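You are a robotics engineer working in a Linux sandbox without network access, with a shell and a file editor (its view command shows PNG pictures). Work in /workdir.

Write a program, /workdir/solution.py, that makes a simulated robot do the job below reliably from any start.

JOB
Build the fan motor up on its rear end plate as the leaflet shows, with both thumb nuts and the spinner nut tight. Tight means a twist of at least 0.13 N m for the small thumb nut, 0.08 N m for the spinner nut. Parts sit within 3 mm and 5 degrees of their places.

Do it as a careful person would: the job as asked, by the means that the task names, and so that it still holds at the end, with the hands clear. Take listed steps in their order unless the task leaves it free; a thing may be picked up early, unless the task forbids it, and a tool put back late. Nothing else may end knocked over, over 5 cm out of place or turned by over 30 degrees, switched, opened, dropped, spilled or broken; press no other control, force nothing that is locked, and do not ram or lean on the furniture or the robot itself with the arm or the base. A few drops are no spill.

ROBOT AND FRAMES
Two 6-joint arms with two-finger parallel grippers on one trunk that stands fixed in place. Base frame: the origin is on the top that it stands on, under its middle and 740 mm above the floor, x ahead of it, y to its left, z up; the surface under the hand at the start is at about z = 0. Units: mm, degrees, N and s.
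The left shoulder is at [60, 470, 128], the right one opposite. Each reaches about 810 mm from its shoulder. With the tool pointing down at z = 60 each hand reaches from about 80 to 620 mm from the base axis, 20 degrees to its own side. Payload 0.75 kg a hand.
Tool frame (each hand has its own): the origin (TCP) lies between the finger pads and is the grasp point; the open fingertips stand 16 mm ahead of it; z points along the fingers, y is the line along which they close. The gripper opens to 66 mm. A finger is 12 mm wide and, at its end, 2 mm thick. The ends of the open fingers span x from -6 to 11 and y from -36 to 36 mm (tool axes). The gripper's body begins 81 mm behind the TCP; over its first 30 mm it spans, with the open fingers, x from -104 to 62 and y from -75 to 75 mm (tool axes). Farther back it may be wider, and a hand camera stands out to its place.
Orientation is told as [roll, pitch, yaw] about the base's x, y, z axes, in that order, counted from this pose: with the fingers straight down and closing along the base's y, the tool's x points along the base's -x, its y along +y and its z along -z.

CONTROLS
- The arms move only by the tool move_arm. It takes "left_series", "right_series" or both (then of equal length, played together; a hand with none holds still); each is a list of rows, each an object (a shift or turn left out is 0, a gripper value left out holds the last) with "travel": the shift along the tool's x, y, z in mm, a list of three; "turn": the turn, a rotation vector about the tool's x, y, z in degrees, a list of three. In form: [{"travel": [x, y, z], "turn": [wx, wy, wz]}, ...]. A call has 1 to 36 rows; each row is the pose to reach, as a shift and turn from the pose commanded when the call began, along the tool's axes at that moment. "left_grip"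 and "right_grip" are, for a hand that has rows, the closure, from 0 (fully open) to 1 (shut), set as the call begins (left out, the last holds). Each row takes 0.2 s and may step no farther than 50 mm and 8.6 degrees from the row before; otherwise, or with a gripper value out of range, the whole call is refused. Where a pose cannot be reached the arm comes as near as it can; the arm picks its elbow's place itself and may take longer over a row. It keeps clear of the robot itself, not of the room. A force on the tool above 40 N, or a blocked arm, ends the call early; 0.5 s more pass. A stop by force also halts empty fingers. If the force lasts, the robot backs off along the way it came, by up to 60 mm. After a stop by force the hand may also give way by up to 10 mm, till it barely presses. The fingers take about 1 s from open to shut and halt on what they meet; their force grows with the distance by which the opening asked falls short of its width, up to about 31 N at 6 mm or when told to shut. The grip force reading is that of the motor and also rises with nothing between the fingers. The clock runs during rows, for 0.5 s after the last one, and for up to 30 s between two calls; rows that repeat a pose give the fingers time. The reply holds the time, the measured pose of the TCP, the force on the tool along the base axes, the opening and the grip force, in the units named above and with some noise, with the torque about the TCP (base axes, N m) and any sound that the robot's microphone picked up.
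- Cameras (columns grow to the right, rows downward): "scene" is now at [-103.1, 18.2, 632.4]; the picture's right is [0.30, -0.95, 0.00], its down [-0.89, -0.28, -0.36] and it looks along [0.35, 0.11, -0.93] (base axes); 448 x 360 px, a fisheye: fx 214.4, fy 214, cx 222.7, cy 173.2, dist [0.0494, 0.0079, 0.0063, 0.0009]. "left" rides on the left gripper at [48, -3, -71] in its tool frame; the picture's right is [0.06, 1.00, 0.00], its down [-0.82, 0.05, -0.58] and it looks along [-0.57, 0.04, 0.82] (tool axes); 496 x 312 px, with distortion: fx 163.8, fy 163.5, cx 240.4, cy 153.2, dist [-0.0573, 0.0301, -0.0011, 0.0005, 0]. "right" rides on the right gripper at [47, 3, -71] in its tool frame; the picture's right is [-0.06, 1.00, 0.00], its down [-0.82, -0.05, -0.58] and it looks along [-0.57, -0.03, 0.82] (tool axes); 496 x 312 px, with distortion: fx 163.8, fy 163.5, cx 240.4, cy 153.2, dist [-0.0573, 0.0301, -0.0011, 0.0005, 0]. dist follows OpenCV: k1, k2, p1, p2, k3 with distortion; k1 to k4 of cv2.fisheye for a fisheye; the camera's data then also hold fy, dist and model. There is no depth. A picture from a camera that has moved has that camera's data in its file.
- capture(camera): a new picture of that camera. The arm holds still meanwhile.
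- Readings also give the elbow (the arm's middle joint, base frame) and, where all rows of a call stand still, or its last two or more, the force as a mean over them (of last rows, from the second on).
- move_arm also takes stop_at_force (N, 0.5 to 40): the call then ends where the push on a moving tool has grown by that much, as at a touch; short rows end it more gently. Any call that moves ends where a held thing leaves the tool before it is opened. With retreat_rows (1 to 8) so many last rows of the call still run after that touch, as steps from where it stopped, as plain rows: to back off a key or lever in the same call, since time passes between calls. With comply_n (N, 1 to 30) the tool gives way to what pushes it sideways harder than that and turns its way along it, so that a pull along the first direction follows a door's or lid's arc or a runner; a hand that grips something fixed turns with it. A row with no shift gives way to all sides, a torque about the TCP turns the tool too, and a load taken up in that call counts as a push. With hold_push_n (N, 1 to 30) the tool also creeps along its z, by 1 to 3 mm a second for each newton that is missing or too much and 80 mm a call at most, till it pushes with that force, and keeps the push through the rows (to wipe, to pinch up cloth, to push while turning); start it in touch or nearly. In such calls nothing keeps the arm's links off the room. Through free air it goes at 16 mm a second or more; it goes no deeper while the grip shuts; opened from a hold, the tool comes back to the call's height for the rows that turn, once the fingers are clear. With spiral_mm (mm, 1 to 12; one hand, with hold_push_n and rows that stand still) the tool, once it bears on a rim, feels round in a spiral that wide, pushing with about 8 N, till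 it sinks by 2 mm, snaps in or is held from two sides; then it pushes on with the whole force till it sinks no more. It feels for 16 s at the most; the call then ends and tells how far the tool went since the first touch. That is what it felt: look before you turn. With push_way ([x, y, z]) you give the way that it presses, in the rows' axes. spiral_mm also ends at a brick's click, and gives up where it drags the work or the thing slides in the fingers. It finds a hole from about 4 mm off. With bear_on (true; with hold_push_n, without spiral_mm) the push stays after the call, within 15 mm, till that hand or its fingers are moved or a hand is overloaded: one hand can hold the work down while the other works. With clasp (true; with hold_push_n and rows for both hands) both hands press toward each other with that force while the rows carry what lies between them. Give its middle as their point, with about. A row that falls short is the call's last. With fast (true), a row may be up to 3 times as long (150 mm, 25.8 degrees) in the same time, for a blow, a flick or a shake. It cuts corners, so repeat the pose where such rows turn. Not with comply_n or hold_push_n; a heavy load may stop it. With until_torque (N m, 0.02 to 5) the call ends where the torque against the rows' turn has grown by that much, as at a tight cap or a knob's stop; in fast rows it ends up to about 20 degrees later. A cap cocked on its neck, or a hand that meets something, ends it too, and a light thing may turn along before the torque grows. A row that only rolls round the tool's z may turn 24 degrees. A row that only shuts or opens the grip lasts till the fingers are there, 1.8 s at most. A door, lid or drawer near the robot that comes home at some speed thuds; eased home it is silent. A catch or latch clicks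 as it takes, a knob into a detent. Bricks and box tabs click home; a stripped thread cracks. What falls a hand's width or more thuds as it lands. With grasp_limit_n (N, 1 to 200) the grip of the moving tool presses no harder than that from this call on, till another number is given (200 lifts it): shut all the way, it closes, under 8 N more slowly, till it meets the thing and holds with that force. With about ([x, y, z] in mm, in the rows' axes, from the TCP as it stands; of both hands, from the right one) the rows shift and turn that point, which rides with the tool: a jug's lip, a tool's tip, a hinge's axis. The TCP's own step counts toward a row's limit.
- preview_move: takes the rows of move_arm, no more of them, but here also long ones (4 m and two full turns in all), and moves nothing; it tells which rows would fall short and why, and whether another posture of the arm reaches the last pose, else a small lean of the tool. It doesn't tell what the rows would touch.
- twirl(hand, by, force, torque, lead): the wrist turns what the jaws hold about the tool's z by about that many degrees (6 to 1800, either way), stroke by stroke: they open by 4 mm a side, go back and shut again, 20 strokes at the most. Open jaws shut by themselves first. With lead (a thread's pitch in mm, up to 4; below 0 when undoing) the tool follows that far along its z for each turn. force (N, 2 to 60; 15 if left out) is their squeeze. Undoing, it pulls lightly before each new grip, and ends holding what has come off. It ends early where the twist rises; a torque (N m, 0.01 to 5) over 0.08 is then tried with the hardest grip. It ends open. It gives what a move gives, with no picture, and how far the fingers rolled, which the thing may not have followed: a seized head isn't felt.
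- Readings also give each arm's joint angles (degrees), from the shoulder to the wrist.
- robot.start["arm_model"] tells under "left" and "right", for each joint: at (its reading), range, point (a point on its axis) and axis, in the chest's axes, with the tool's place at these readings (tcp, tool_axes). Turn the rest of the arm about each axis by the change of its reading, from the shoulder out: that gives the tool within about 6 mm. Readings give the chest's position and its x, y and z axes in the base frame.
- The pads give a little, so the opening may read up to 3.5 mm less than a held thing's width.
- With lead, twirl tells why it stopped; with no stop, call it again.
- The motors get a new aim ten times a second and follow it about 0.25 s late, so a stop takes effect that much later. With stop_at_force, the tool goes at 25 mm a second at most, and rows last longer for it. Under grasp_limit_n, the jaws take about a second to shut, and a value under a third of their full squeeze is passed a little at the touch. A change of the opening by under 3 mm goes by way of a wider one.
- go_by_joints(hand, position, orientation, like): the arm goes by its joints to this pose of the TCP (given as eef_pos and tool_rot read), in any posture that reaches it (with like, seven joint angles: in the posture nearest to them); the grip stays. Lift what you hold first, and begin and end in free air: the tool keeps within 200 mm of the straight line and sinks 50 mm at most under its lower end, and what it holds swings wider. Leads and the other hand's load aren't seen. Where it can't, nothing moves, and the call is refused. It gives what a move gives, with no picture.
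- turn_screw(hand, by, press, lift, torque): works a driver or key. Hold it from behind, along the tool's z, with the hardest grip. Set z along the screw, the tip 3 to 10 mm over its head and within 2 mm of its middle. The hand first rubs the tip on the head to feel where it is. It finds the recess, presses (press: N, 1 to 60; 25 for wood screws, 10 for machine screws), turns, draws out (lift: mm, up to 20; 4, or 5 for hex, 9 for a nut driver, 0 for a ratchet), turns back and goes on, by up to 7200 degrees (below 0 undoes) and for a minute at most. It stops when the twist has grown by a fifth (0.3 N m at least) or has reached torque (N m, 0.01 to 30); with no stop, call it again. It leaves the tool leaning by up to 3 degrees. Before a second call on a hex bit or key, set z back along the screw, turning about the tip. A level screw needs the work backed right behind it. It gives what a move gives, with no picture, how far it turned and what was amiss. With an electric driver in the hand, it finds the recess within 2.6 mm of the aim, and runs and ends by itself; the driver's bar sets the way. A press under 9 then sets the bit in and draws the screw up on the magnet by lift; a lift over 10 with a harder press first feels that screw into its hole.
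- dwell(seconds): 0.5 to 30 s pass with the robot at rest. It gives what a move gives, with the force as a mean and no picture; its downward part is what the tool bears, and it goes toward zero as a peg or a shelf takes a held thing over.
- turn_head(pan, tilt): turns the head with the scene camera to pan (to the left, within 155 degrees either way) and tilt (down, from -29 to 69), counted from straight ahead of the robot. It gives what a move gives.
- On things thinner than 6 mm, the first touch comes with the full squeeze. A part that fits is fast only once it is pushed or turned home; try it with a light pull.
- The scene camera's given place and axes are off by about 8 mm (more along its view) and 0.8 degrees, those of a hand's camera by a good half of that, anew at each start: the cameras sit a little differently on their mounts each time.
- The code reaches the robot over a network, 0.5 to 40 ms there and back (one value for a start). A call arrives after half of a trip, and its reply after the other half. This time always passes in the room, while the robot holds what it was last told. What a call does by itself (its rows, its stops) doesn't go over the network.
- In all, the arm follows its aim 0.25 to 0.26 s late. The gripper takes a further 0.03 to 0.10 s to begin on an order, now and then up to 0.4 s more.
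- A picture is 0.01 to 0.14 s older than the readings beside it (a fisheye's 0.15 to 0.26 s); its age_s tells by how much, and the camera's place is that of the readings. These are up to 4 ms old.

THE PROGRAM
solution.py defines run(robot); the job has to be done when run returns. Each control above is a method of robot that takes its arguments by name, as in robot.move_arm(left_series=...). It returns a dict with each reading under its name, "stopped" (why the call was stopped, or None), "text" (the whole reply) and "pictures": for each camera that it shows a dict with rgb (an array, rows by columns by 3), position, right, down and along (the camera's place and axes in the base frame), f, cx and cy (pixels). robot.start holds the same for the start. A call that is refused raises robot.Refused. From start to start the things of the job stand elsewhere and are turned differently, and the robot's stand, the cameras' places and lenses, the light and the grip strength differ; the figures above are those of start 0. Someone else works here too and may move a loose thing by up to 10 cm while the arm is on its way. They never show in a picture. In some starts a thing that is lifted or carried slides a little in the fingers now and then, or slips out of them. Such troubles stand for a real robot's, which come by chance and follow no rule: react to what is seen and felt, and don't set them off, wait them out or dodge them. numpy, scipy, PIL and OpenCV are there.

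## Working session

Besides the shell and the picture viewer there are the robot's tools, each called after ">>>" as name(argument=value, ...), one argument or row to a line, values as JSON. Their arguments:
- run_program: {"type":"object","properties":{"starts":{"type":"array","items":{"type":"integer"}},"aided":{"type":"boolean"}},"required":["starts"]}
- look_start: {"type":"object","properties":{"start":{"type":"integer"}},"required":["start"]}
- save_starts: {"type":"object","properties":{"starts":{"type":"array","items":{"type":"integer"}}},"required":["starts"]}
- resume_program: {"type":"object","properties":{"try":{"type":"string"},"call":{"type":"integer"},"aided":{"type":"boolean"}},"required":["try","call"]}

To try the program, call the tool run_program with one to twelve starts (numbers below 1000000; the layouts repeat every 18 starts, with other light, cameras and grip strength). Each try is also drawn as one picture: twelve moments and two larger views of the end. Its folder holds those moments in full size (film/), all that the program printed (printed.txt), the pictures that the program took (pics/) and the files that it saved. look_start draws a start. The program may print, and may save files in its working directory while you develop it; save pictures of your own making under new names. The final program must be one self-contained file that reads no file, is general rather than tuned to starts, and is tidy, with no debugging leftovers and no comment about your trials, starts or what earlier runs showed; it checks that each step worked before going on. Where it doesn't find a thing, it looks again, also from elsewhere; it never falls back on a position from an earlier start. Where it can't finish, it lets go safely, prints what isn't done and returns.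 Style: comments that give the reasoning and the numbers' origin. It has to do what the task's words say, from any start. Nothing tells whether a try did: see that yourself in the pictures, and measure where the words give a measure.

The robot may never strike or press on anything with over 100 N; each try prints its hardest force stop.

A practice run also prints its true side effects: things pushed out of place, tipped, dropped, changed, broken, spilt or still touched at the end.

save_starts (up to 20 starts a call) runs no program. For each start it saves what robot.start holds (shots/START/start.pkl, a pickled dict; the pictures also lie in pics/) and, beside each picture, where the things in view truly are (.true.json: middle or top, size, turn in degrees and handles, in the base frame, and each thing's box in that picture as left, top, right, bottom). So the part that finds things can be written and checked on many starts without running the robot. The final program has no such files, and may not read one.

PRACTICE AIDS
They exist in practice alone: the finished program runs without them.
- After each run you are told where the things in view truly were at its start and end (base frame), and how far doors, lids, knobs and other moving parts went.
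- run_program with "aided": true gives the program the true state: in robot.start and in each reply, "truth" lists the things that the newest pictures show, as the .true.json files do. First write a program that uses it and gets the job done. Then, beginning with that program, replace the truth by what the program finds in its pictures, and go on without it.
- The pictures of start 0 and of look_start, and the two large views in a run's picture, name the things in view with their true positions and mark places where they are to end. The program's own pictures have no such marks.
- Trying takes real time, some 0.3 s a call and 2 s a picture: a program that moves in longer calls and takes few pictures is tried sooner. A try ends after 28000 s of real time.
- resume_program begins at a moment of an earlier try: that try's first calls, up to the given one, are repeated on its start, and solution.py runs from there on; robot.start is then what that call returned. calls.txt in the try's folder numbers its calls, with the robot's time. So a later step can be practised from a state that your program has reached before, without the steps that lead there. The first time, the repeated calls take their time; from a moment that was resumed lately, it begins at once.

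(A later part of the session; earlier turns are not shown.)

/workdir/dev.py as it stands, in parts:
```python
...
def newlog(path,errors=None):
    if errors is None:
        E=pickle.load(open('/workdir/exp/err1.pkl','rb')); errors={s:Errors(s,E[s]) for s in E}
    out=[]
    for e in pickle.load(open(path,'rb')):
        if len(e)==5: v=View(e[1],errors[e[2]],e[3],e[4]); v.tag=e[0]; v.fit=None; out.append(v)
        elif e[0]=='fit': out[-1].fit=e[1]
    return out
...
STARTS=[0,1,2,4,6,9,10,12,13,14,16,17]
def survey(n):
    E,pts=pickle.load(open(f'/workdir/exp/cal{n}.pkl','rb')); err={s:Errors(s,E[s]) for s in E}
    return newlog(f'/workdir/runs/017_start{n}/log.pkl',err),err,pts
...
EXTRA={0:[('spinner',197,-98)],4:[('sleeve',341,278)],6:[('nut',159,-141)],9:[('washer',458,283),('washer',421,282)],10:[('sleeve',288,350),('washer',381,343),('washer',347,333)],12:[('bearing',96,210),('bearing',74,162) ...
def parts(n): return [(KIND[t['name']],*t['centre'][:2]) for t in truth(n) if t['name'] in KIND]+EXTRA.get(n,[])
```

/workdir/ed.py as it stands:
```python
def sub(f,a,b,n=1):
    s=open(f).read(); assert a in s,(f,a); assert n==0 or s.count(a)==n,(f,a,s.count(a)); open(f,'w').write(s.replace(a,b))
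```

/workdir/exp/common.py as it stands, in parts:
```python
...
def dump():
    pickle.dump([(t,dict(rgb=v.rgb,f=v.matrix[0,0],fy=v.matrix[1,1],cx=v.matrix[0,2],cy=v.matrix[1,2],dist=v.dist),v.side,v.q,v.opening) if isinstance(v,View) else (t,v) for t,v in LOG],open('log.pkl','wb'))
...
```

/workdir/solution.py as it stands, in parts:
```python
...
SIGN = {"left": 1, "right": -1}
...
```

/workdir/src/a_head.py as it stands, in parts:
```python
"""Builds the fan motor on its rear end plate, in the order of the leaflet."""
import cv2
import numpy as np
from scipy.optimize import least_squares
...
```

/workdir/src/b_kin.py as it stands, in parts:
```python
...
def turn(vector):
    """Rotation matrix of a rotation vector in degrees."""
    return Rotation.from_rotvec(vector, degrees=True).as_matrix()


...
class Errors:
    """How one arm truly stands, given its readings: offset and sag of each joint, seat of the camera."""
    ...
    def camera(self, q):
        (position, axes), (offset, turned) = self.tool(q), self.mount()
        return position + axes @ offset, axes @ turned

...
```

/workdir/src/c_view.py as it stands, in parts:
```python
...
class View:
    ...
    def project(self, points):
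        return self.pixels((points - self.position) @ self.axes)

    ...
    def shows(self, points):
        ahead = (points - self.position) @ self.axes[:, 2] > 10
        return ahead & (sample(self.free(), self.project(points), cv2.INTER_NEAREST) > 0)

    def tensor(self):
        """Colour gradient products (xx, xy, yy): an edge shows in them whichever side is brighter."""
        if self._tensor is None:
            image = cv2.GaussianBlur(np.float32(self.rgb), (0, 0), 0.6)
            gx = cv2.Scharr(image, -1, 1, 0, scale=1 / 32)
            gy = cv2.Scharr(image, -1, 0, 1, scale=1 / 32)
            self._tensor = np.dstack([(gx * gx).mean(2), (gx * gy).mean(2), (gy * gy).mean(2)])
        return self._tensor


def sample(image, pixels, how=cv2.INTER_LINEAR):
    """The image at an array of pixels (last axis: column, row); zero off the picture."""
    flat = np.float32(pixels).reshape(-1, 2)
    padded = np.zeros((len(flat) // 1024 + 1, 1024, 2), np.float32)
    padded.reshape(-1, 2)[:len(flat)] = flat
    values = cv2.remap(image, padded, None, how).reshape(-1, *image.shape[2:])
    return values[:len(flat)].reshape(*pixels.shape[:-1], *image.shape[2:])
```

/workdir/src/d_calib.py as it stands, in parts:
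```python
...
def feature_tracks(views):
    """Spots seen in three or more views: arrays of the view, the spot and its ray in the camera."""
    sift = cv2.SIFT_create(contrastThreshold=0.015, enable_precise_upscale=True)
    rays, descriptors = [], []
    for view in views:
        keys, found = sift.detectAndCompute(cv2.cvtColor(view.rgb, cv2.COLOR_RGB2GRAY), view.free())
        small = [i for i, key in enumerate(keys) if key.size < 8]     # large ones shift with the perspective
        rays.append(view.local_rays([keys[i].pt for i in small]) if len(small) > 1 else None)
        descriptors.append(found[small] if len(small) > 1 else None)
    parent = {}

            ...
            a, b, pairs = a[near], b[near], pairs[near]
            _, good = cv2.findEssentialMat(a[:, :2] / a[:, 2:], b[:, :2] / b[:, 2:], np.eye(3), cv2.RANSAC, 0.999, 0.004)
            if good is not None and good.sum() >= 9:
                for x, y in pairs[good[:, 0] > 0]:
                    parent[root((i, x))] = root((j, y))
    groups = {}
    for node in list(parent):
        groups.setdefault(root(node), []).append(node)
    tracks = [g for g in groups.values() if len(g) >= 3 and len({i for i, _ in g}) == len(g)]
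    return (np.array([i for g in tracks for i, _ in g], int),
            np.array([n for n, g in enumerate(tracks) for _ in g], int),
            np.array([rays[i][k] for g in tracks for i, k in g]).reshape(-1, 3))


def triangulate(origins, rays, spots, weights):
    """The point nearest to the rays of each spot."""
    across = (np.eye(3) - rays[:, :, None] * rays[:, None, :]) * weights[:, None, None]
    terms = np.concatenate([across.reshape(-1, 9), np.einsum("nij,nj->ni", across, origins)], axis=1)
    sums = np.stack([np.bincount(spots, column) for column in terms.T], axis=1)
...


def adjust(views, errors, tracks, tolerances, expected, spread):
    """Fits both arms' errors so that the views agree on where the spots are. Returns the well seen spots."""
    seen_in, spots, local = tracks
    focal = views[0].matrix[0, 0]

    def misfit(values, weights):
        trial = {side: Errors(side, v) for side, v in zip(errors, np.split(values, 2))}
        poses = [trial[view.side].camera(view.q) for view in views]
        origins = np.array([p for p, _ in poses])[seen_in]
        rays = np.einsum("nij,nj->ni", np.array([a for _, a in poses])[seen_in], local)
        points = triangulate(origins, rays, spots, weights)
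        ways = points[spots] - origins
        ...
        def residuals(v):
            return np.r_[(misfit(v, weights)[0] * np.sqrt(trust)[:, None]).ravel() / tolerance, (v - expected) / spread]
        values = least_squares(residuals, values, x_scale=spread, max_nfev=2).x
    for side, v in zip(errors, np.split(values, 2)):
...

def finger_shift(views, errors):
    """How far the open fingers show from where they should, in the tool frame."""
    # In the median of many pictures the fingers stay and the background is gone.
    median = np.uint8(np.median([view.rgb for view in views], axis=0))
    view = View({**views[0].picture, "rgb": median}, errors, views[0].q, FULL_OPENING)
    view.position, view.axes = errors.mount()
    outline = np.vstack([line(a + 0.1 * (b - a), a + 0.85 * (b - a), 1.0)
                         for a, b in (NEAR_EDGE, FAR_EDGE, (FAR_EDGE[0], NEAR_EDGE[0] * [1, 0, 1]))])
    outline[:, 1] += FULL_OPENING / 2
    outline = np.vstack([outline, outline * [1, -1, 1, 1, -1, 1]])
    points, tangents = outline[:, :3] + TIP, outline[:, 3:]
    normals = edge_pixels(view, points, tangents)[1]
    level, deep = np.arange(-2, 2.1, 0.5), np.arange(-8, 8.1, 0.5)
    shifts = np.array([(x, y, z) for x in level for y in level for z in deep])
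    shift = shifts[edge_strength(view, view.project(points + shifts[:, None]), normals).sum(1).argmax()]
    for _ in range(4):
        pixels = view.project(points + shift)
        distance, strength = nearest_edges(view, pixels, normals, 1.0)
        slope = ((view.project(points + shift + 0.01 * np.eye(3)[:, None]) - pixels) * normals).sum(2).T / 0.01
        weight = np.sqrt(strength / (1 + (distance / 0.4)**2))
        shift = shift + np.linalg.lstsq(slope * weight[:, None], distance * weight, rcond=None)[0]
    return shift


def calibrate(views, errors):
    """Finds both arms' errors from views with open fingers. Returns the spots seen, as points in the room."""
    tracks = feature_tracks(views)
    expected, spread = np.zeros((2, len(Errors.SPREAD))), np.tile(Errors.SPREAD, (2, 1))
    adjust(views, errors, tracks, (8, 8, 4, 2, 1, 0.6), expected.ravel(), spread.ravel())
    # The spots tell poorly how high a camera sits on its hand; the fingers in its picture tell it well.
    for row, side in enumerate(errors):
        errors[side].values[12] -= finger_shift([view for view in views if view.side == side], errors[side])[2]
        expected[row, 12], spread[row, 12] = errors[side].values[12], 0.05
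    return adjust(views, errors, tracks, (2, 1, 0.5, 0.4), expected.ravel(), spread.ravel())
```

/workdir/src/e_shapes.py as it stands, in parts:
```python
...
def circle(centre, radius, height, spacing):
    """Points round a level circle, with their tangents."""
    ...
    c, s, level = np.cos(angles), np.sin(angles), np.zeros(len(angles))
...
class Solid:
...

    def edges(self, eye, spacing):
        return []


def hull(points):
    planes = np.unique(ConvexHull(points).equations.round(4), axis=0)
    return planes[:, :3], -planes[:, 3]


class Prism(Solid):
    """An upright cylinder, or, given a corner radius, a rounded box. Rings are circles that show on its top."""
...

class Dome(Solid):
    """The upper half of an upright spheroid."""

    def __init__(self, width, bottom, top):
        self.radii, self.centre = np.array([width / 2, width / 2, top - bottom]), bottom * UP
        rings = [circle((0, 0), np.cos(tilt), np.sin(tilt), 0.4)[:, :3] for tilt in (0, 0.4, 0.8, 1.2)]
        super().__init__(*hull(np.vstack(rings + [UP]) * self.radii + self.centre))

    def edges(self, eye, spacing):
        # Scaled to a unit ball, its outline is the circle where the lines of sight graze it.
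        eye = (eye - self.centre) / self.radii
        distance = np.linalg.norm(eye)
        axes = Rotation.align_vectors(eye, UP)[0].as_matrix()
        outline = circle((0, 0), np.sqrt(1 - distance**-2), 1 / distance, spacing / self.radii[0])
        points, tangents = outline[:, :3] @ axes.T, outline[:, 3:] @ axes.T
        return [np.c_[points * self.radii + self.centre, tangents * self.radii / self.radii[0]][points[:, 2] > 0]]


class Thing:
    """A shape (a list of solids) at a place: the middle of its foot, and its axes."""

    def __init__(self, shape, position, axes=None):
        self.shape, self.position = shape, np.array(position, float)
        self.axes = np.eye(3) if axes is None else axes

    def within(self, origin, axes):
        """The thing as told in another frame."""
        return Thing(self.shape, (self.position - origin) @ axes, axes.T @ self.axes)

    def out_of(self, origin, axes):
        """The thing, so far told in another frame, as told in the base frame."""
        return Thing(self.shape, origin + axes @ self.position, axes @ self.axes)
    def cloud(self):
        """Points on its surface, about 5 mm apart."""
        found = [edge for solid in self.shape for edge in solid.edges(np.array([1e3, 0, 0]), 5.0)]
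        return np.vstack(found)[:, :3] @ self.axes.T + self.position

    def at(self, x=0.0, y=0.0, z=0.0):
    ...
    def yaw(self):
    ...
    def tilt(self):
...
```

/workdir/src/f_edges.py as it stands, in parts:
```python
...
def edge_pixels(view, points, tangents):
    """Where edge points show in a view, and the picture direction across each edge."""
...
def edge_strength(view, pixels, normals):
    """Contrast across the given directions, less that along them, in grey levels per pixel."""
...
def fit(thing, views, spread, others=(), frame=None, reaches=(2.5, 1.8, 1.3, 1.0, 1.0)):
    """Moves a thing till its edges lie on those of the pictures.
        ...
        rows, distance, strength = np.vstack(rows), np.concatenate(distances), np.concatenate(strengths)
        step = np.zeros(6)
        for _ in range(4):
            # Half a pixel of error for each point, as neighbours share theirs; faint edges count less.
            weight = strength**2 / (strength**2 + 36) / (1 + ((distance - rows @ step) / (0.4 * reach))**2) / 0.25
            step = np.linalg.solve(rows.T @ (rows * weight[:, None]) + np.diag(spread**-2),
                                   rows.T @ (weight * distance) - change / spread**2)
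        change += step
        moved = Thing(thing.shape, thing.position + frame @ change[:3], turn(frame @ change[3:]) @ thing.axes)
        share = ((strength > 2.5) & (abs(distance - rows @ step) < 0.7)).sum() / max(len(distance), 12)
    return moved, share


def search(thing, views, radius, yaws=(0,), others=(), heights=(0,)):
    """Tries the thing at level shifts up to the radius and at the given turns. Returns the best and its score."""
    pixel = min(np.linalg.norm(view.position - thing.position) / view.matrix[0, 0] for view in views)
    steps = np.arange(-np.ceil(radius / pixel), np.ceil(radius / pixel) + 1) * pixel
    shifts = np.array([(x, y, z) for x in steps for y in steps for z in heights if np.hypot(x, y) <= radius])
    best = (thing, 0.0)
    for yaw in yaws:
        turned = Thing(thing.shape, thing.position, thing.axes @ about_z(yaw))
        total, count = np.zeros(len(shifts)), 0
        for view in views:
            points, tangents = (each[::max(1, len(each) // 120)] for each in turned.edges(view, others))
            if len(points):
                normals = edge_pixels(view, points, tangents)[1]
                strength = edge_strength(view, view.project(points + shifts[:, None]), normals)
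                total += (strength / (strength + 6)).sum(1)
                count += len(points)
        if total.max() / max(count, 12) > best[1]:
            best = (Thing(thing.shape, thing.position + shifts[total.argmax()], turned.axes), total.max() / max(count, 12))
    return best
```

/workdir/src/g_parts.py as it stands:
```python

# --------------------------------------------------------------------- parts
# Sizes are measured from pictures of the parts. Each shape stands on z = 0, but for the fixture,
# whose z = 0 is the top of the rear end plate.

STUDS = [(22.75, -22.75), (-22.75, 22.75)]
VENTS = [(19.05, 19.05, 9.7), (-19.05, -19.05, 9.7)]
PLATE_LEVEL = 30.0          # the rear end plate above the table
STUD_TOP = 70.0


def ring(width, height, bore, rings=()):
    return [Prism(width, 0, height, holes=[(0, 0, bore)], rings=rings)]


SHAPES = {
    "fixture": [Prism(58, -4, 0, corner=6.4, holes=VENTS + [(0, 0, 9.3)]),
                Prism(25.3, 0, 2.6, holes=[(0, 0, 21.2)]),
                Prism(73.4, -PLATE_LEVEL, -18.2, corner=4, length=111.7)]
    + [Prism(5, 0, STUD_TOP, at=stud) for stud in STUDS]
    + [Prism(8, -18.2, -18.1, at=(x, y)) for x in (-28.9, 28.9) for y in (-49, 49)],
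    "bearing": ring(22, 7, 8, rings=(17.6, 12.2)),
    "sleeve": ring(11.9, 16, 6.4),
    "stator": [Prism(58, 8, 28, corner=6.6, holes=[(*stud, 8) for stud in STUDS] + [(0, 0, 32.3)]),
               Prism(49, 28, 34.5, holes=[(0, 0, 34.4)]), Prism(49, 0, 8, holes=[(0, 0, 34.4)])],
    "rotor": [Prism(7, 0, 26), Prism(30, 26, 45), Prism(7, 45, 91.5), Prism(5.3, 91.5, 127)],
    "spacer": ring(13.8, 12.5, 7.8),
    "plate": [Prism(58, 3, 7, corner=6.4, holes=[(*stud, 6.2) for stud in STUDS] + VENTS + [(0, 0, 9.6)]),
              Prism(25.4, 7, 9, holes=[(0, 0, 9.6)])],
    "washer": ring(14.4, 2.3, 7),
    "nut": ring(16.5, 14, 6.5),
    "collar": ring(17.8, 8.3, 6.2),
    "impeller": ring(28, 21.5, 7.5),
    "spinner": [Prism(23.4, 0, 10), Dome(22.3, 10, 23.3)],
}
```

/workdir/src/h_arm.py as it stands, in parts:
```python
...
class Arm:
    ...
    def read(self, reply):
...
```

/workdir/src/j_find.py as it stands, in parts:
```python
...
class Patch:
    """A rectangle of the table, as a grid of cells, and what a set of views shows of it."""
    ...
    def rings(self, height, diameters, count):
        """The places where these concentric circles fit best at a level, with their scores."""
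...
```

View /workdir/v/a.png

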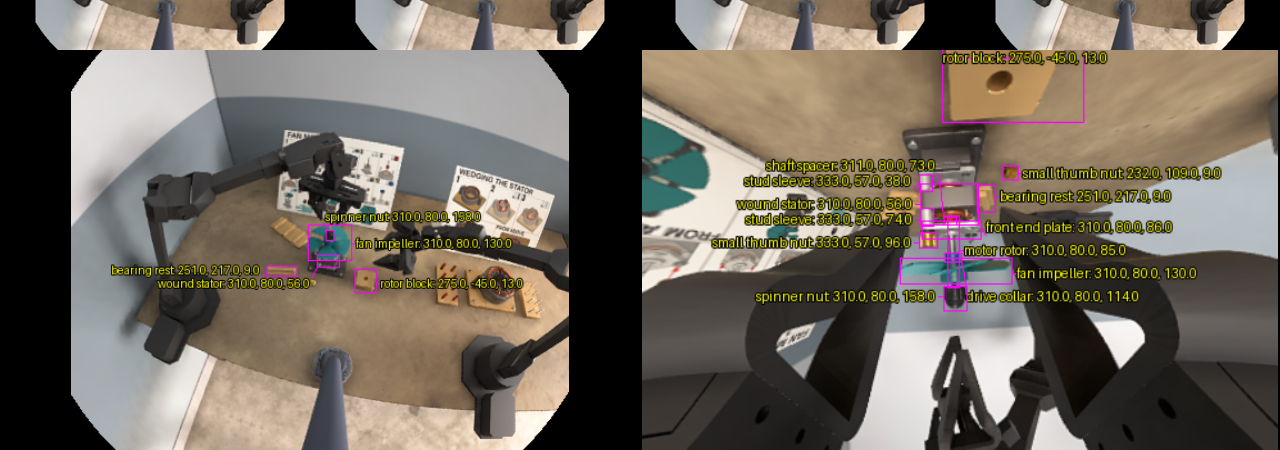

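```bash
cd /workdir && python - <<'E'
from ed import sub
sub('src/a_head.py','import cv2\n','from dataclasses import dataclass\n\nimport cv2\n')
# Thing gets a kind
sub('src/e_shapes.py','''    """A shape (a list of solids) at a place: the middle of its foot, and its axes."""

    def __init__(self, shape, position, axes=None):
        self.shape, self.position = shape, np.array(position, float)
''','''    """A thing of some kind at a place: the middle of its foot, and its axes."""

    def __init__(self, kind, position, axes=None):
        self.kind, self.shape, self.position = kind, kind.shape, np.array(position, float)
''')
sub('src/e_shapes.py','Thing(self.shape,','Thing(self.kind,',0)
sub('src/f_edges.py','Thing(thing.shape,','Thing(thing.kind,',0)
sub('src/e_shapes.py','''        found = [edge for solid in self.shape for edge in solid.edges(np.array([1e3, 0, 0]), 5.0)]
        return np.vstack(found)[:, :3] @ self.axes.T + self.position
''','''        return np.vstack([edge for solid in self.shape for edge in solid.frame()])[:, :3] @ self.axes.T + self.position
''')
sub('src/e_shapes.py','''    def edges(self, eye, spacing):
        return []

''','''    def edges(self, eye, spacing):
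        return []

    def frame(self):
        """Edges and side lines, as seen from far off."""
        return self.edges(np.array([1e3, 0, 0]), 4.0) + self.edges(np.array([0, 1e3, 0]), 4.0)

''')
sub('src/e_shapes.py','''class Dome(Solid):''','''class Blades(Prism):
    """The disc that fan blades sweep: it hides things and is in the way, but has no edges to be seen."""

    def edges(self, eye, spacing):
        return []

    def frame(self):
        return [circle(self.at, self.corner * part, z, 4.0) for part in (1, 0.75, 0.5) for z in (self.bottom, self.top)]


class Dome(Solid):''')
sub('src/e_shapes.py','''        self.radii, self.centre =''','''        self.top = top
        self.radii, self.centre =''')
s=open('src/f_edges.py').read()
s=s[:s.index('def search(')]+'''def search(thing, views, radius, turns=((0, 0, 0),), others=(), heights=(0,)):
    """Tries the thing at level shifts up to the radius, at the given turns about its own axes and heights.

    Returns the best and its score (0 to 1)."""
    pixel = min(np.linalg.norm(view.position - thing.position) / view.matrix[0, 0] for view in views)
    steps = np.arange(-np.ceil(radius / pixel), np.ceil(radius / pixel) + 1) * pixel
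    shifts = np.array([(x, y, z) for x in steps for y in steps for z in heights if np.hypot(x, y) <= radius])
    best = (thing, 0.0)
    for vector in turns:
        turned = Thing(thing.kind, thing.position, thing.axes @ turn(vector))
        total, count = np.zeros(len(shifts)), 0
        for view in views:
            points, tangents = (each[::max(1, len(each) // 120)] for each in turned.edges(view, others))
            if len(points):
                normals = edge_pixels(view, points, tangents)[1]
                strength = edge_strength(view, view.project(points + shifts[:, None]), normals)
                total += (strength / (strength + 6)).sum(1)
                count += len(points)
        score = total.max() / max(count, 12)
        if score > best[1]:
            best = (Thing(thing.kind, thing.position + shifts[total.argmax()], turned.axes), score)
    return best
'''
open('src/f_edges.py','w').write(s)
open('src/g_parts.py','w').write('''

# --------------------------------------------------------------------- parts

@dataclass(eq=False)
class Kind:
    """What the parts of one kind have in common. Sizes and colours are measured from pictures of them."""
    name: str
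    shape: list             # solids, standing on z = 0
    rings: tuple            # a height, and the diameters of circles there that show from above
    paint: tuple            # diameter and height of a circle on which it has its colour
    colour: tuple           # logarithms of red / green, blue / green and brightness, against the table's
    colour_spread: tuple
    width: float = 0.0      # where it is gripped
    grip: float = 0.0       # the fingertips above its foot
    feet: tuple = (0.0,)    # heights at which it may lie
    square: bool = False

    @property
    def height(self):
        return max(solid.top for solid in self.shape)


def ring(width, height, bore, rings=()):
    return [Prism(width, 0, height, holes=[(0, 0, bore)], rings=rings)]


CENTRE = (0.0, 0.0)
STUDS = [(22.75, -22.75), (-22.75, 22.75)]
VENTS = [(19.05, 19.05, 9.7), (-19.05, -19.05, 9.7)]
PLATE_LEVEL = 30.0          # the rear end plate's top above the table: the fixture's z = 0
STUD_TOP = 70.0
RAIL = 17.0                 # the wooden rests that bearings and washers lie on

FIXTURE = Kind("rear end plate",
               [Prism(58, -4, 0, corner=6.4, holes=VENTS + [(0, 0, 9.3)]), Prism(25.3, 0, 2.6, holes=[(0, 0, 21.2)]),
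                Prism(73.4, -PLATE_LEVEL, -18.2, corner=4, length=111.7)]
               + [Prism(5, 0, STUD_TOP, at=stud) for stud in STUDS]
               + [Prism(8, -18.2, -18.1, at=(x, y)) for x in (-28.9, 28.9) for y in (-49, 49)],
               (3, (24, 9.3)), (36, 0), (-0.1, 0.19, 0.42), (0.06, 0.07, 0.25), feet=(PLATE_LEVEL,))
BEARING = Kind("bearing", ring(22, 7, 8, rings=(17.6, 12.2)),
               (7, (22, 12.2)), (15, 7), (-0.08, 0.17, -0.25), (0.06, 0.07, 0.3), 22, 3.8, (RAIL, 0))
SLEEVE = Kind("sleeve", ring(11.9, 16, 6.4),
              (16, (11.9, 6.4)), (9, 14), (-0.09, 0.16, 0.23), (0.06, 0.07, 0.25), 12, 10)
STATOR = Kind("stator", [Prism(58, 8, 28, corner=6.6, holes=[(*stud, 8) for stud in STUDS] + [(0, 0, 32.3)]),
                         Prism(49, 28, 34.5, holes=[(0, 0, 34.4)]), Prism(49, 0, 8, holes=[(0, 0, 34.4)])],
              (33, (49, 34.4)), (42, 34), (0.38, -0.26, -0.36), (0.12, 0.12, 0.3), 58, 15, square=True)
ROTOR = Kind("rotor", [Prism(7, 0, 26), Prism(30, 26, 45), Prism(7, 45, 91.5), Prism(5.3, 91.5, 127)],
             (45, (30,)), (20, 45), (-0.09, 0.17, 0.1), (0.06, 0.07, 0.3), 7, 82)
SPACER = Kind("red spacer", ring(13.8, 12.5, 7.8),
              (13, (13.8, 7.8)), (10.5, 11), (0.7, 0.1, -0.33), (0.22, 0.1, 0.3), 14, 6)
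PLATE = Kind("front end plate", [Prism(58, 0, 4, corner=6.4, holes=[(*stud, 6.2) for stud in STUDS] + VENTS + [(0, 0, 9.6)]),
                                 Prism(25.4, 4, 9, holes=[(0, 0, 9.6)])],
             (9, (25.4, 9.6)), (36, 4), (-0.12, 0.18, 0.38), (0.06, 0.07, 0.25), 58, 0.8, (0, 7, 15), square=True)
WASHER = Kind("washer", ring(14.4, 2.3, 7),
              (3, (14.4, 7)), (10.7, 2), (0.0, 0.07, -0.5), (0.1, 0.1, 0.25), 14.5, -0.5, (RAIL, 0))
NUT = Kind("thumb nut", ring(16.5, 14, 6.5),
           (13, (16.5, 6.5)), (11.5, 13), (0.02, -0.4, 0.1), (0.12, 0.16, 0.4), 16.5, 6)
COLLAR = Kind("blue collar", ring(17.8, 8.3, 6.2),
              (9, (17.8, 6.2)), (12, 8), (-0.38, 0.59, -0.03), (0.14, 0.14, 0.3), 18, 2.5)
IMPELLER = Kind("impeller", ring(28, 21.5, 7.5) + [Blades(120, 0, 12)],
                (20, (28, 7.5)), (20, 21), (-0.75, 0.21, -0.04), (0.22, 0.1, 0.3), 28, 17)
SPINNER = Kind("spinner nut", [Prism(23.4, 0, 10), Dome(22.3, 10, 23.3)],
               (9, (23.4,)), (14, 18), (-0.05, 0.16, -0.86), (0.08, 0.08, 0.28), 23.5, 3.5)
# Large things first: their holes and rims look like small rings.
KINDS = [FIXTURE, STATOR, IMPELLER, ROTOR, PLATE, SPINNER, BEARING, COLLAR, SPACER, NUT, WASHER, SLEEVE]
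''')
sub('src/c_view.py','''    def tensor(self):''','''    def table_colour(self):
        """The table's colour in this picture, which tells the light and the camera's cast."""
        spots = np.array([(x, y, 0.0) for x in range(40, 460, 10) for y in range(-280, 540, 10)])
        spots = spots[np.linalg.norm(spots[:, :2] - self.position[:2], axis=1) < 280]
        return np.median(sample(self.rgb, self.project(spots[self.shows(spots)])), axis=0)

    def tensor(self):''')
sub('src/d_calib.py','''    seen_in, spots, local = tracks
''','''    seen_in, spots, local, levels = tracks
    known = ~np.isnan(levels)
''')
sub('src/d_calib.py','''            return np.r_[(misfit(v, weights)[0] * np.sqrt(trust)[:, None]).ravel() / tolerance, (v - expected) / spread]
''','''            off, _, points = misfit(v, weights)
            return np.r_[(off * np.sqrt(trust)[:, None]).ravel() / tolerance, (v - expected) / spread,
                         np.arcsinh((points[known, 2] - levels[known]) / tolerance)]
''')
sub('src/d_calib.py','''    """Spots seen in three or more views: arrays of the view, the spot and its ray in the camera."""
''','''    """Spots seen in three or more views. Each is a list of (number of the view, ray in its camera)."""
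''')
sub('src/d_calib.py','''    tracks = [g for g in groups.values() if len(g) >= 3 and len({i for i, _ in g}) == len(g)]
    return (np.array([i for g in tracks for i, _ in g], int),
            np.array([n for n, g in enumerate(tracks) for _ in g], int),
            np.array([rays[i][k] for g in tracks for i, k in g]).reshape(-1, 3))
''','''    return [[(i, rays[i][k]) for i, k in g] for g in groups.values() if len(g) >= 3 and len(dict(g)) == len(g)]
''')
s=open('src/d_calib.py').read()
a=s.index('def adjust('); b=s.index('def finger_shift'); c=s.index('def calibrate(')
s=s[:a]+s[b:c]+'''class Calibration:
    """Finds both arms' errors from views with open fingers, by making the views agree on where spots are."""

    def __init__(self, views, errors):
        self.views, self.errors = views, errors
        self.tracks = feature_tracks(views)
        self.levels = [np.nan] * len(self.tracks)
        self.expected, self.spread = np.zeros((2, len(Errors.SPREAD))), np.tile(Errors.SPREAD, (2, 1))
        self.adjust(8, 8, 4, 2, 1, 0.6)
        # The spots tell poorly how high a camera sits on its hand; the fingers in its picture tell it well.
        for row, (side, each) in enumerate(errors.items()):
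            each.values[12] -= finger_shift([view for view in views if view.side == side], each)[2]
            self.expected[row, 12], self.spread[row, 12] = each.values[12], 0.05
        self.adjust(2, 0.6)

    def add_landmarks(self, things):
        """Parts that stand on the table are spots whose height is known."""
        for thing in things:
            top, track = thing.kind.rings[0], []
            for view in nearest_views(self.views, thing, 12):
                seen, share = fit(thing, [view], [2, 2, 0, 0, 0, 0], reaches=(1.5, 1, 1))
                ray = (seen.at(z=top) - view.position) @ view.axes
                if share > 0.45:
                    track.append((self.views.index(view), ray / np.linalg.norm(ray)))
            if len(track) >= 4:
                self.tracks.append(track)
                self.levels.append(min(thing.kind.feet, key=lambda foot: abs(foot - thing.position[2])) + top)
        self.adjust(2, 1, 0.5, 0.4)

    def adjust(self, *tolerances):
        """One round for each tolerance (pixels); rays that miss by more count less."""
        seen_in = np.array([number for track in self.tracks for number, _ in track])
        local = np.array([ray for track in self.tracks for _, ray in track])
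        spots = np.repeat(np.arange(len(self.tracks)), [len(track) for track in self.tracks])
        levels, spread = np.array(self.levels), self.spread.ravel()

        def misfit(values):
            trial = {side: Errors(side, v) for side, v in zip(self.errors, np.split(values, 2))}
            poses = [trial[view.side].camera(view.q) for view in self.views]
            origins = np.array([p for p, _ in poses])[seen_in]
            rays = np.einsum("nij,nj->ni", np.array([a for _, a in poses])[seen_in], local)
            points = triangulate(origins, rays, spots, weights)
            ways = points[spots] - origins
            ranges = np.linalg.norm(ways, axis=1)
            return np.cross(rays, ways) / ranges[:, None] * self.views[0].matrix[0, 0], ranges, points

        def residuals(values):
            off, _, points = misfit(values)
            return np.r_[(off * np.sqrt(trust)[:, None]).ravel() / tolerance, (values - self.expected.ravel()) / spread,
                         np.arcsinh((points[:, 2] - levels)[~np.isnan(levels)] / tolerance)]

        values = np.concatenate([each.values for each in self.errors.values()])
        weights = np.ones(len(spots))
        for tolerance in tolerances:
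            off, ranges, _ = misfit(values)
            trust = 1 / (1 + (off**2).sum(1) / tolerance**2)
            weights = trust * (200 / np.maximum(ranges, 100))**2
            values = least_squares(residuals, values, x_scale=spread, max_nfev=2).x
        for each, found in zip(self.errors.values(), np.split(values, 2)):
            each.values = found
        for view in self.views:
            view.place(self.errors[view.side])
        off, _, points = misfit(values)
        self.points = points[np.bincount(spots, np.linalg.norm(off, axis=1) > 0.8) == 0]
'''
open('src/d_calib.py','w').write(s)
open('src/j_find.py','a').write('''

def nearest_views(views, thing, count):
    """The views that show the thing's top from nearest."""
    rim = circle(CENTRE, 12, thing.kind.rings[0], 10.0)[:, :3] @ thing.axes.T + thing.position
    showing = [view for view in views if view.shows(rim).all()]
    return sorted(showing, key=lambda view: np.linalg.norm(view.position - rim[0]))[:count]


def colour_misfit(thing, views):
    """How many of its kind's spreads the thing's colour is off."""
    diameter, height = thing.kind.paint
    points = circle(CENTRE, diameter / 2, height, 2.0)[:, :3] @ thing.axes.T + thing.position
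    # 8 grey levels are added, so that the grain in dark things does not make a colour.
    red, green, blue = np.median([np.log((sample(view.rgb, view.project(points)).mean(0) + 8) / (view.table_colour() + 8))
                                  for view in views], axis=0)
    colour = np.array([red - green, blue - green, (red + green + blue) / 3])
    return np.linalg.norm((colour - thing.kind.colour) / thing.kind.colour_spread)


def covers(thing, point, margin=0.0):
    """Whether the point lies over or under the thing."""
    local = (np.r_[point[:2], thing.position[2]] - thing.position) @ thing.axes
    return any((solid.normals[:-2] @ local < solid.offsets[:-2] + margin).all()
               for solid in thing.shape if isinstance(solid, Prism))


def settle_on_edges(thing, views, others):
    """Fits a thing that is known to within a few millimetres. Returns it with the share of edges found."""
    kind, lean = thing.kind, 0
    if kind.square:
        thing = search(thing, views[:3], 2, [(0, 0, yaw) for yaw in range(0, 90, 6)], others)[0]
    if kind is PLATE:
        # It is wide and flat, and may lie aslant on other things.
        leans = [(x, y, 0) for x in range(-21, 22, 7) for y in range(-21, 22, 7) if np.hypot(x, y) < 23]
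        thing, lean = search(thing, views[:4], 3, leans, others, range(-6, 7, 2))[0], 4
    if kind.square or kind is FIXTURE:
        yaws = (0, 90) if kind.square else range(-6, 7, 2)
        thing = fit(thing, views, [2, 2, 1.5, lean, lean, 4], others, reaches=(2, 1.5))[0]
        thing = search(thing, views, 1, [(0, 0, yaw) for yaw in yaws], others)[0]
    return fit(thing, views, [2, 2, 1.5, lean, lean, 3], others, reaches=(1.5, 1, 1))


def find(patch, kind, count, others):
    """The things of a kind that a patch shows, clear of the others: the best ones, up to that count."""
    candidates = []
    for foot in kind.feet:
        level, diameters = kind.rings
        for place, _ in patch.rings(foot + level, diameters, 30 if kind.width < 20 else 8):
            thing = Thing(kind, (*place, foot))
            views = nearest_views(patch.views, thing, 6)
            if len(views) < 2 or any(covers(other, place) for other in others) or colour_misfit(thing, views) > 4:
                continue
            thing, share = settle_on_edges(thing, views, others)
            # Real parts have half their edges or more; a colour one spread off weighs like a few percent of them.
            candidates.append((share - 0.03 * colour_misfit(thing, views)**2, thing))
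    found = []
    for merit, thing in sorted(candidates, key=lambda candidate: -candidate[0]):
        thing.merit = merit
        if merit > 0.2 and not any(covers(other, thing.position) for other in found):
            found.append(thing)
    return found[:count + 1]
''')
E
sed -i 's/^def survey(n):/COUNT={k:{BEARING:2,SLEEVE:4,WASHER:2,NUT:2}.get(k,1) for k in KINDS}\ndef survey(n):/; s/^KIND={.*/KIND={"motor bearing":BEARING,"stud sleeve":SLEEVE,"wound stator":STATOR,"motor rotor":ROTOR,"shaft spacer":SPACER,"front end plate":PLATE,"fibre washer":WASHER,"small thumb nut":NUT,"drive collar":COLLAR,"fan impeller":IMPELLER,"spinner nut":SPINNER}/; s/+EXTRA.get(n,\[\])/+[(globals()[k.upper()],x,y) for k,x,y in EXTRA.get(n,[])]/' dev.py
cat > t5.py <<'E'
from dev import *
n=int(sys.argv[1]); err={s:Errors(s) for s in SIGN}
V=newlog(f'runs/017_start{n}/log.pkl',err); t=time.time(); C=Calibration(V,err); t1=time.time(); T=parts(n)
p=Patch(V,(-40,-440),(620,600)); F=[]; line_=[]
for k in KINDS:
    f=find(p,k,COUNT[k],F); F+=f[:COUNT[k]]
    line_.append(k.name[-6:]+':'+','.join(('' if any(x[0] is k and np.linalg.norm(th.position[:2]-x[1:])<14 for x in T) or k is FIXTURE else '?(%d,%d,%d)'%tuple(th.position))+('[%d]' if i>=COUNT[k] else '%d')%(100*th.merit) for i,th in enumerate(f))+('MISSING' if len(f)<COUNT[k] else ''))
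t2=time.time(); z0=[th.position[2] for th in F]; C.add_landmarks([th for th in F if th.kind is not PLATE]); t3=time.time()
F=[fit(th,nearest_views(V,th,8),[5,5,4]+[2*(th.kind is PLATE)]*2+[2],reaches=(4,3,2,1.5,1,1))[0] for th in F]
print(n,'t %.0f %.0f %.0f'%(t1-t,t2-t1,t3-t2),*line_,'\n   z',np.round([th.position[2]-(min(th.kind.feet,key=lambda f:abs(f-th.position[2])) if th.kind is not PLATE else 0) for th in F],1),'plate tilt %.1f yaw %.1f'%(F[4].tilt(),F[4].yaw()),'fix',F[0].position,'%.1f'%F[0].yaw())
pickle.dump(({s:err[s].values for s in err},C.points),open(f'exp/cal{n}.pkl','wb'))
pickle.dump([(th.kind.name,th.position,th.axes) for th in F],open(f'exp/found{n}.pkl','wb'))
E
for n in 0 1 2 4 6 9 10 12 13 14 16 17; do echo $n; done | OMP_NUM_THREADS=1 xargs -P2 -n1 python t5.py
```

```text
1 t 15 75 6  plate:70,[21] stator:54 peller:69 rotor:49,?(520,291,0)[20]  plate:77 er nut:83 earing:55,54 collar:77 spacer:62 mb nut:84,71,?(446,281,3)[21] washer:69,66,?(386,-404,18)[44] sleeve:72,70,68,68,?(509,3,0)[23] 
   z [ 0.3  1.2  1.2  0.5  6.   1.1  0.5 -0.5  0.8 -1.1  0.4  0.4  0.2 -0.2  0.1  0.1  0.6 -0.7] plate tilt 7.8 yaw 98.7 fix [308.75  83.55  30.26] 0.8
0 t 16 81 6  plate:63,[20] stator:53 peller:52,?(371,104,-3)[36] rotor:46,?(536,55,0)[25]  plate:81 er nut:70,?(119,88,-1)[26] earing:56,52,?(267,443,0)[24] collar:75 spacer:57 mb nut:71,61,?(318,280,-1)[24] washer:69,65,?(157,-51,0)[33] sleeve:77,71,66,62,?(264,-410,0)[20] 
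   z [ 0.3  1.3  1.3  0.5  6.6  0.2  0.5  0.1  1.7  0.4  1.1  0.4  1.1  1.2  0.1 -0.4  0.8  2.4] plate tilt 7.2 yaw 52.1 fix [309.7   80.09  30.3 ] -0.0
2 t 19 96 5  plate:64,[21] stator:51 peller:88,?(515,62,-1)[23] rotor:49  plate:70 er nut:73,?(265,234,0)[24] earing:57,54 collar:76 spacer:34,?(366,246,3)[21] mb nut:65,?(78,-175,0)53,?(403,245,0)[32] washer:80,63,?(260,61,14)[39] sleeve:64,?(130,-51,-1)63,61,59,?(513,96,0)[32] 
   z [ 0.2 -0.7 -0.2  0.3  1.1  0.9 -0.7 -0.5  1.  -0.1  0.9 -0.3 -1.3 -1.5 -0.4 -0.3  0.2 -1.1] plate tilt 0.8 yaw 166.3 fix [307.75  32.86  30.21] 0.5
4 t 22 107 7  plate:68 stator:53 peller:88 rotor:52  plate:69 er nut:80 earing:48,35 collar:81 spacer:47 mb nut:74,73,?(397,259,1)[30] washer:64,61,?(390,-404,18)[44] sleeve:66,58,56,55,?(516,102,1)[35] 
   z [ 0.3 -0.9  0.2 -0.3  7.1  0.1 -0.4 -2.2  0.5  1.   0.6  0.8  0.2 -0.  -0.2 -0.4 -0.4  0.3] plate tilt 10.6 yaw 7.9 fix [311.87  83.68  30.32] 0.7
6 t 24 85 5  plate:66,[20] stator:57 peller:84 rotor:56,?(530,249,0)[20]  plate:75 er nut:76 earing:61,61 collar:82 spacer:58 mb nut:67,?(426,220,1)33,?(389,220,2)[29] washer:78,?(367,77,1)29,?(58,217,0)[26] sleeve:?(61,206,0)69,68,61,?(555,182,0)29,?(520,194,1)[25] 
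   z [-0.4 -0.8 -0.4  0.5 15.4  1.1  1.8  0.3  0.3  0.4  0.3  2.4 -1.   6.8  0.4 -0.5 -0.1  3.5] plate tilt 2.6 yaw 111.1 fix [306.73  30.14  29.55] -0.2
9 t 23 102 9  plate:73,[21] stator:55 peller:91 rotor:50  plate:67 er nut:82 earing:63,62 collar:?(135,36,0)76 spacer:50 mb nut:75,53,?(419,236,1)[33] washer:?(280,263,16)34,?(242,246,16)25,?(197,53,2)[33] sleeve:64,?(59,62,0)55,?(534,190,1)30,?(526,-42,0)23 
   z [ 0.1 -0.7 -0.8  0.9 20.2  0.8  1.1  0.5  0.6  0.9  0.8  1.3 -2.7 -2.5 -0.4 -1.2  4.9  2.3] plate tilt 3.4 yaw 23.2 fix [313.76  81.81  30.1 ] 0.3
10 t 22 125 6  plate:69,[28] stator:51 peller:61,?(360,293,1)[26] rotor:48,?(540,56,0)[23]  plate:82 er nut:73 earing:59,50,?(288,349,1)[24] collar:84 spacer:59 mb nut:71,68,?(400,298,2)[31] washer:65,59,?(382,-407,18)[44] sleeve:77,75,69,69,?(268,-410,0)[26] 
   z [ 0.   0.3  0.6  0.6 17.7 -0.3 -0.4 -0.1  0.3 -0.6 -0.5 -0.2 -0.2  0.7 -0.1  0.2  0.1 -0.2] plate tilt 0.6 yaw 168.2 fix [311.82  80.4   30.05] -0.1
12 t 33 101 7  plate:64 stator:41 peller:86 rotor:66  plate:77 er nut:76,?(78,161,1)[27] earing:49,46 collar:?(97,8,3)83 spacer:57 mb nut:?(166,162,2)71,69,?(524,298,1)[22] washer:67,66,?(519,297,18)[42] sleeve:71,?(155,76,2)67,47,38 
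   z [ 0.1  0.3 -0.6  0.1  2.8  1.3 -0.3 -0.6  1.   1.3  0.5 -0.3  1.9  1.1  0.3  0.9  0.9  1.4] plate tilt 0.7 yaw 103.5 fix [266.6   76.81  30.12] -0.7
Still running in the background as job /tmp/bash_jobs.1000/a3f6556022a9 (pid 3514).
numpy/_core/fromnumeric.py:3860: RuntimeWarning: Mean of empty slice.
  return _methods._mean(a, axis=axis, dtype=dtype,
numpy/_core/_methods.py:136: RuntimeWarning: invalid value encountered in divide
  ret = um.true_divide(
```

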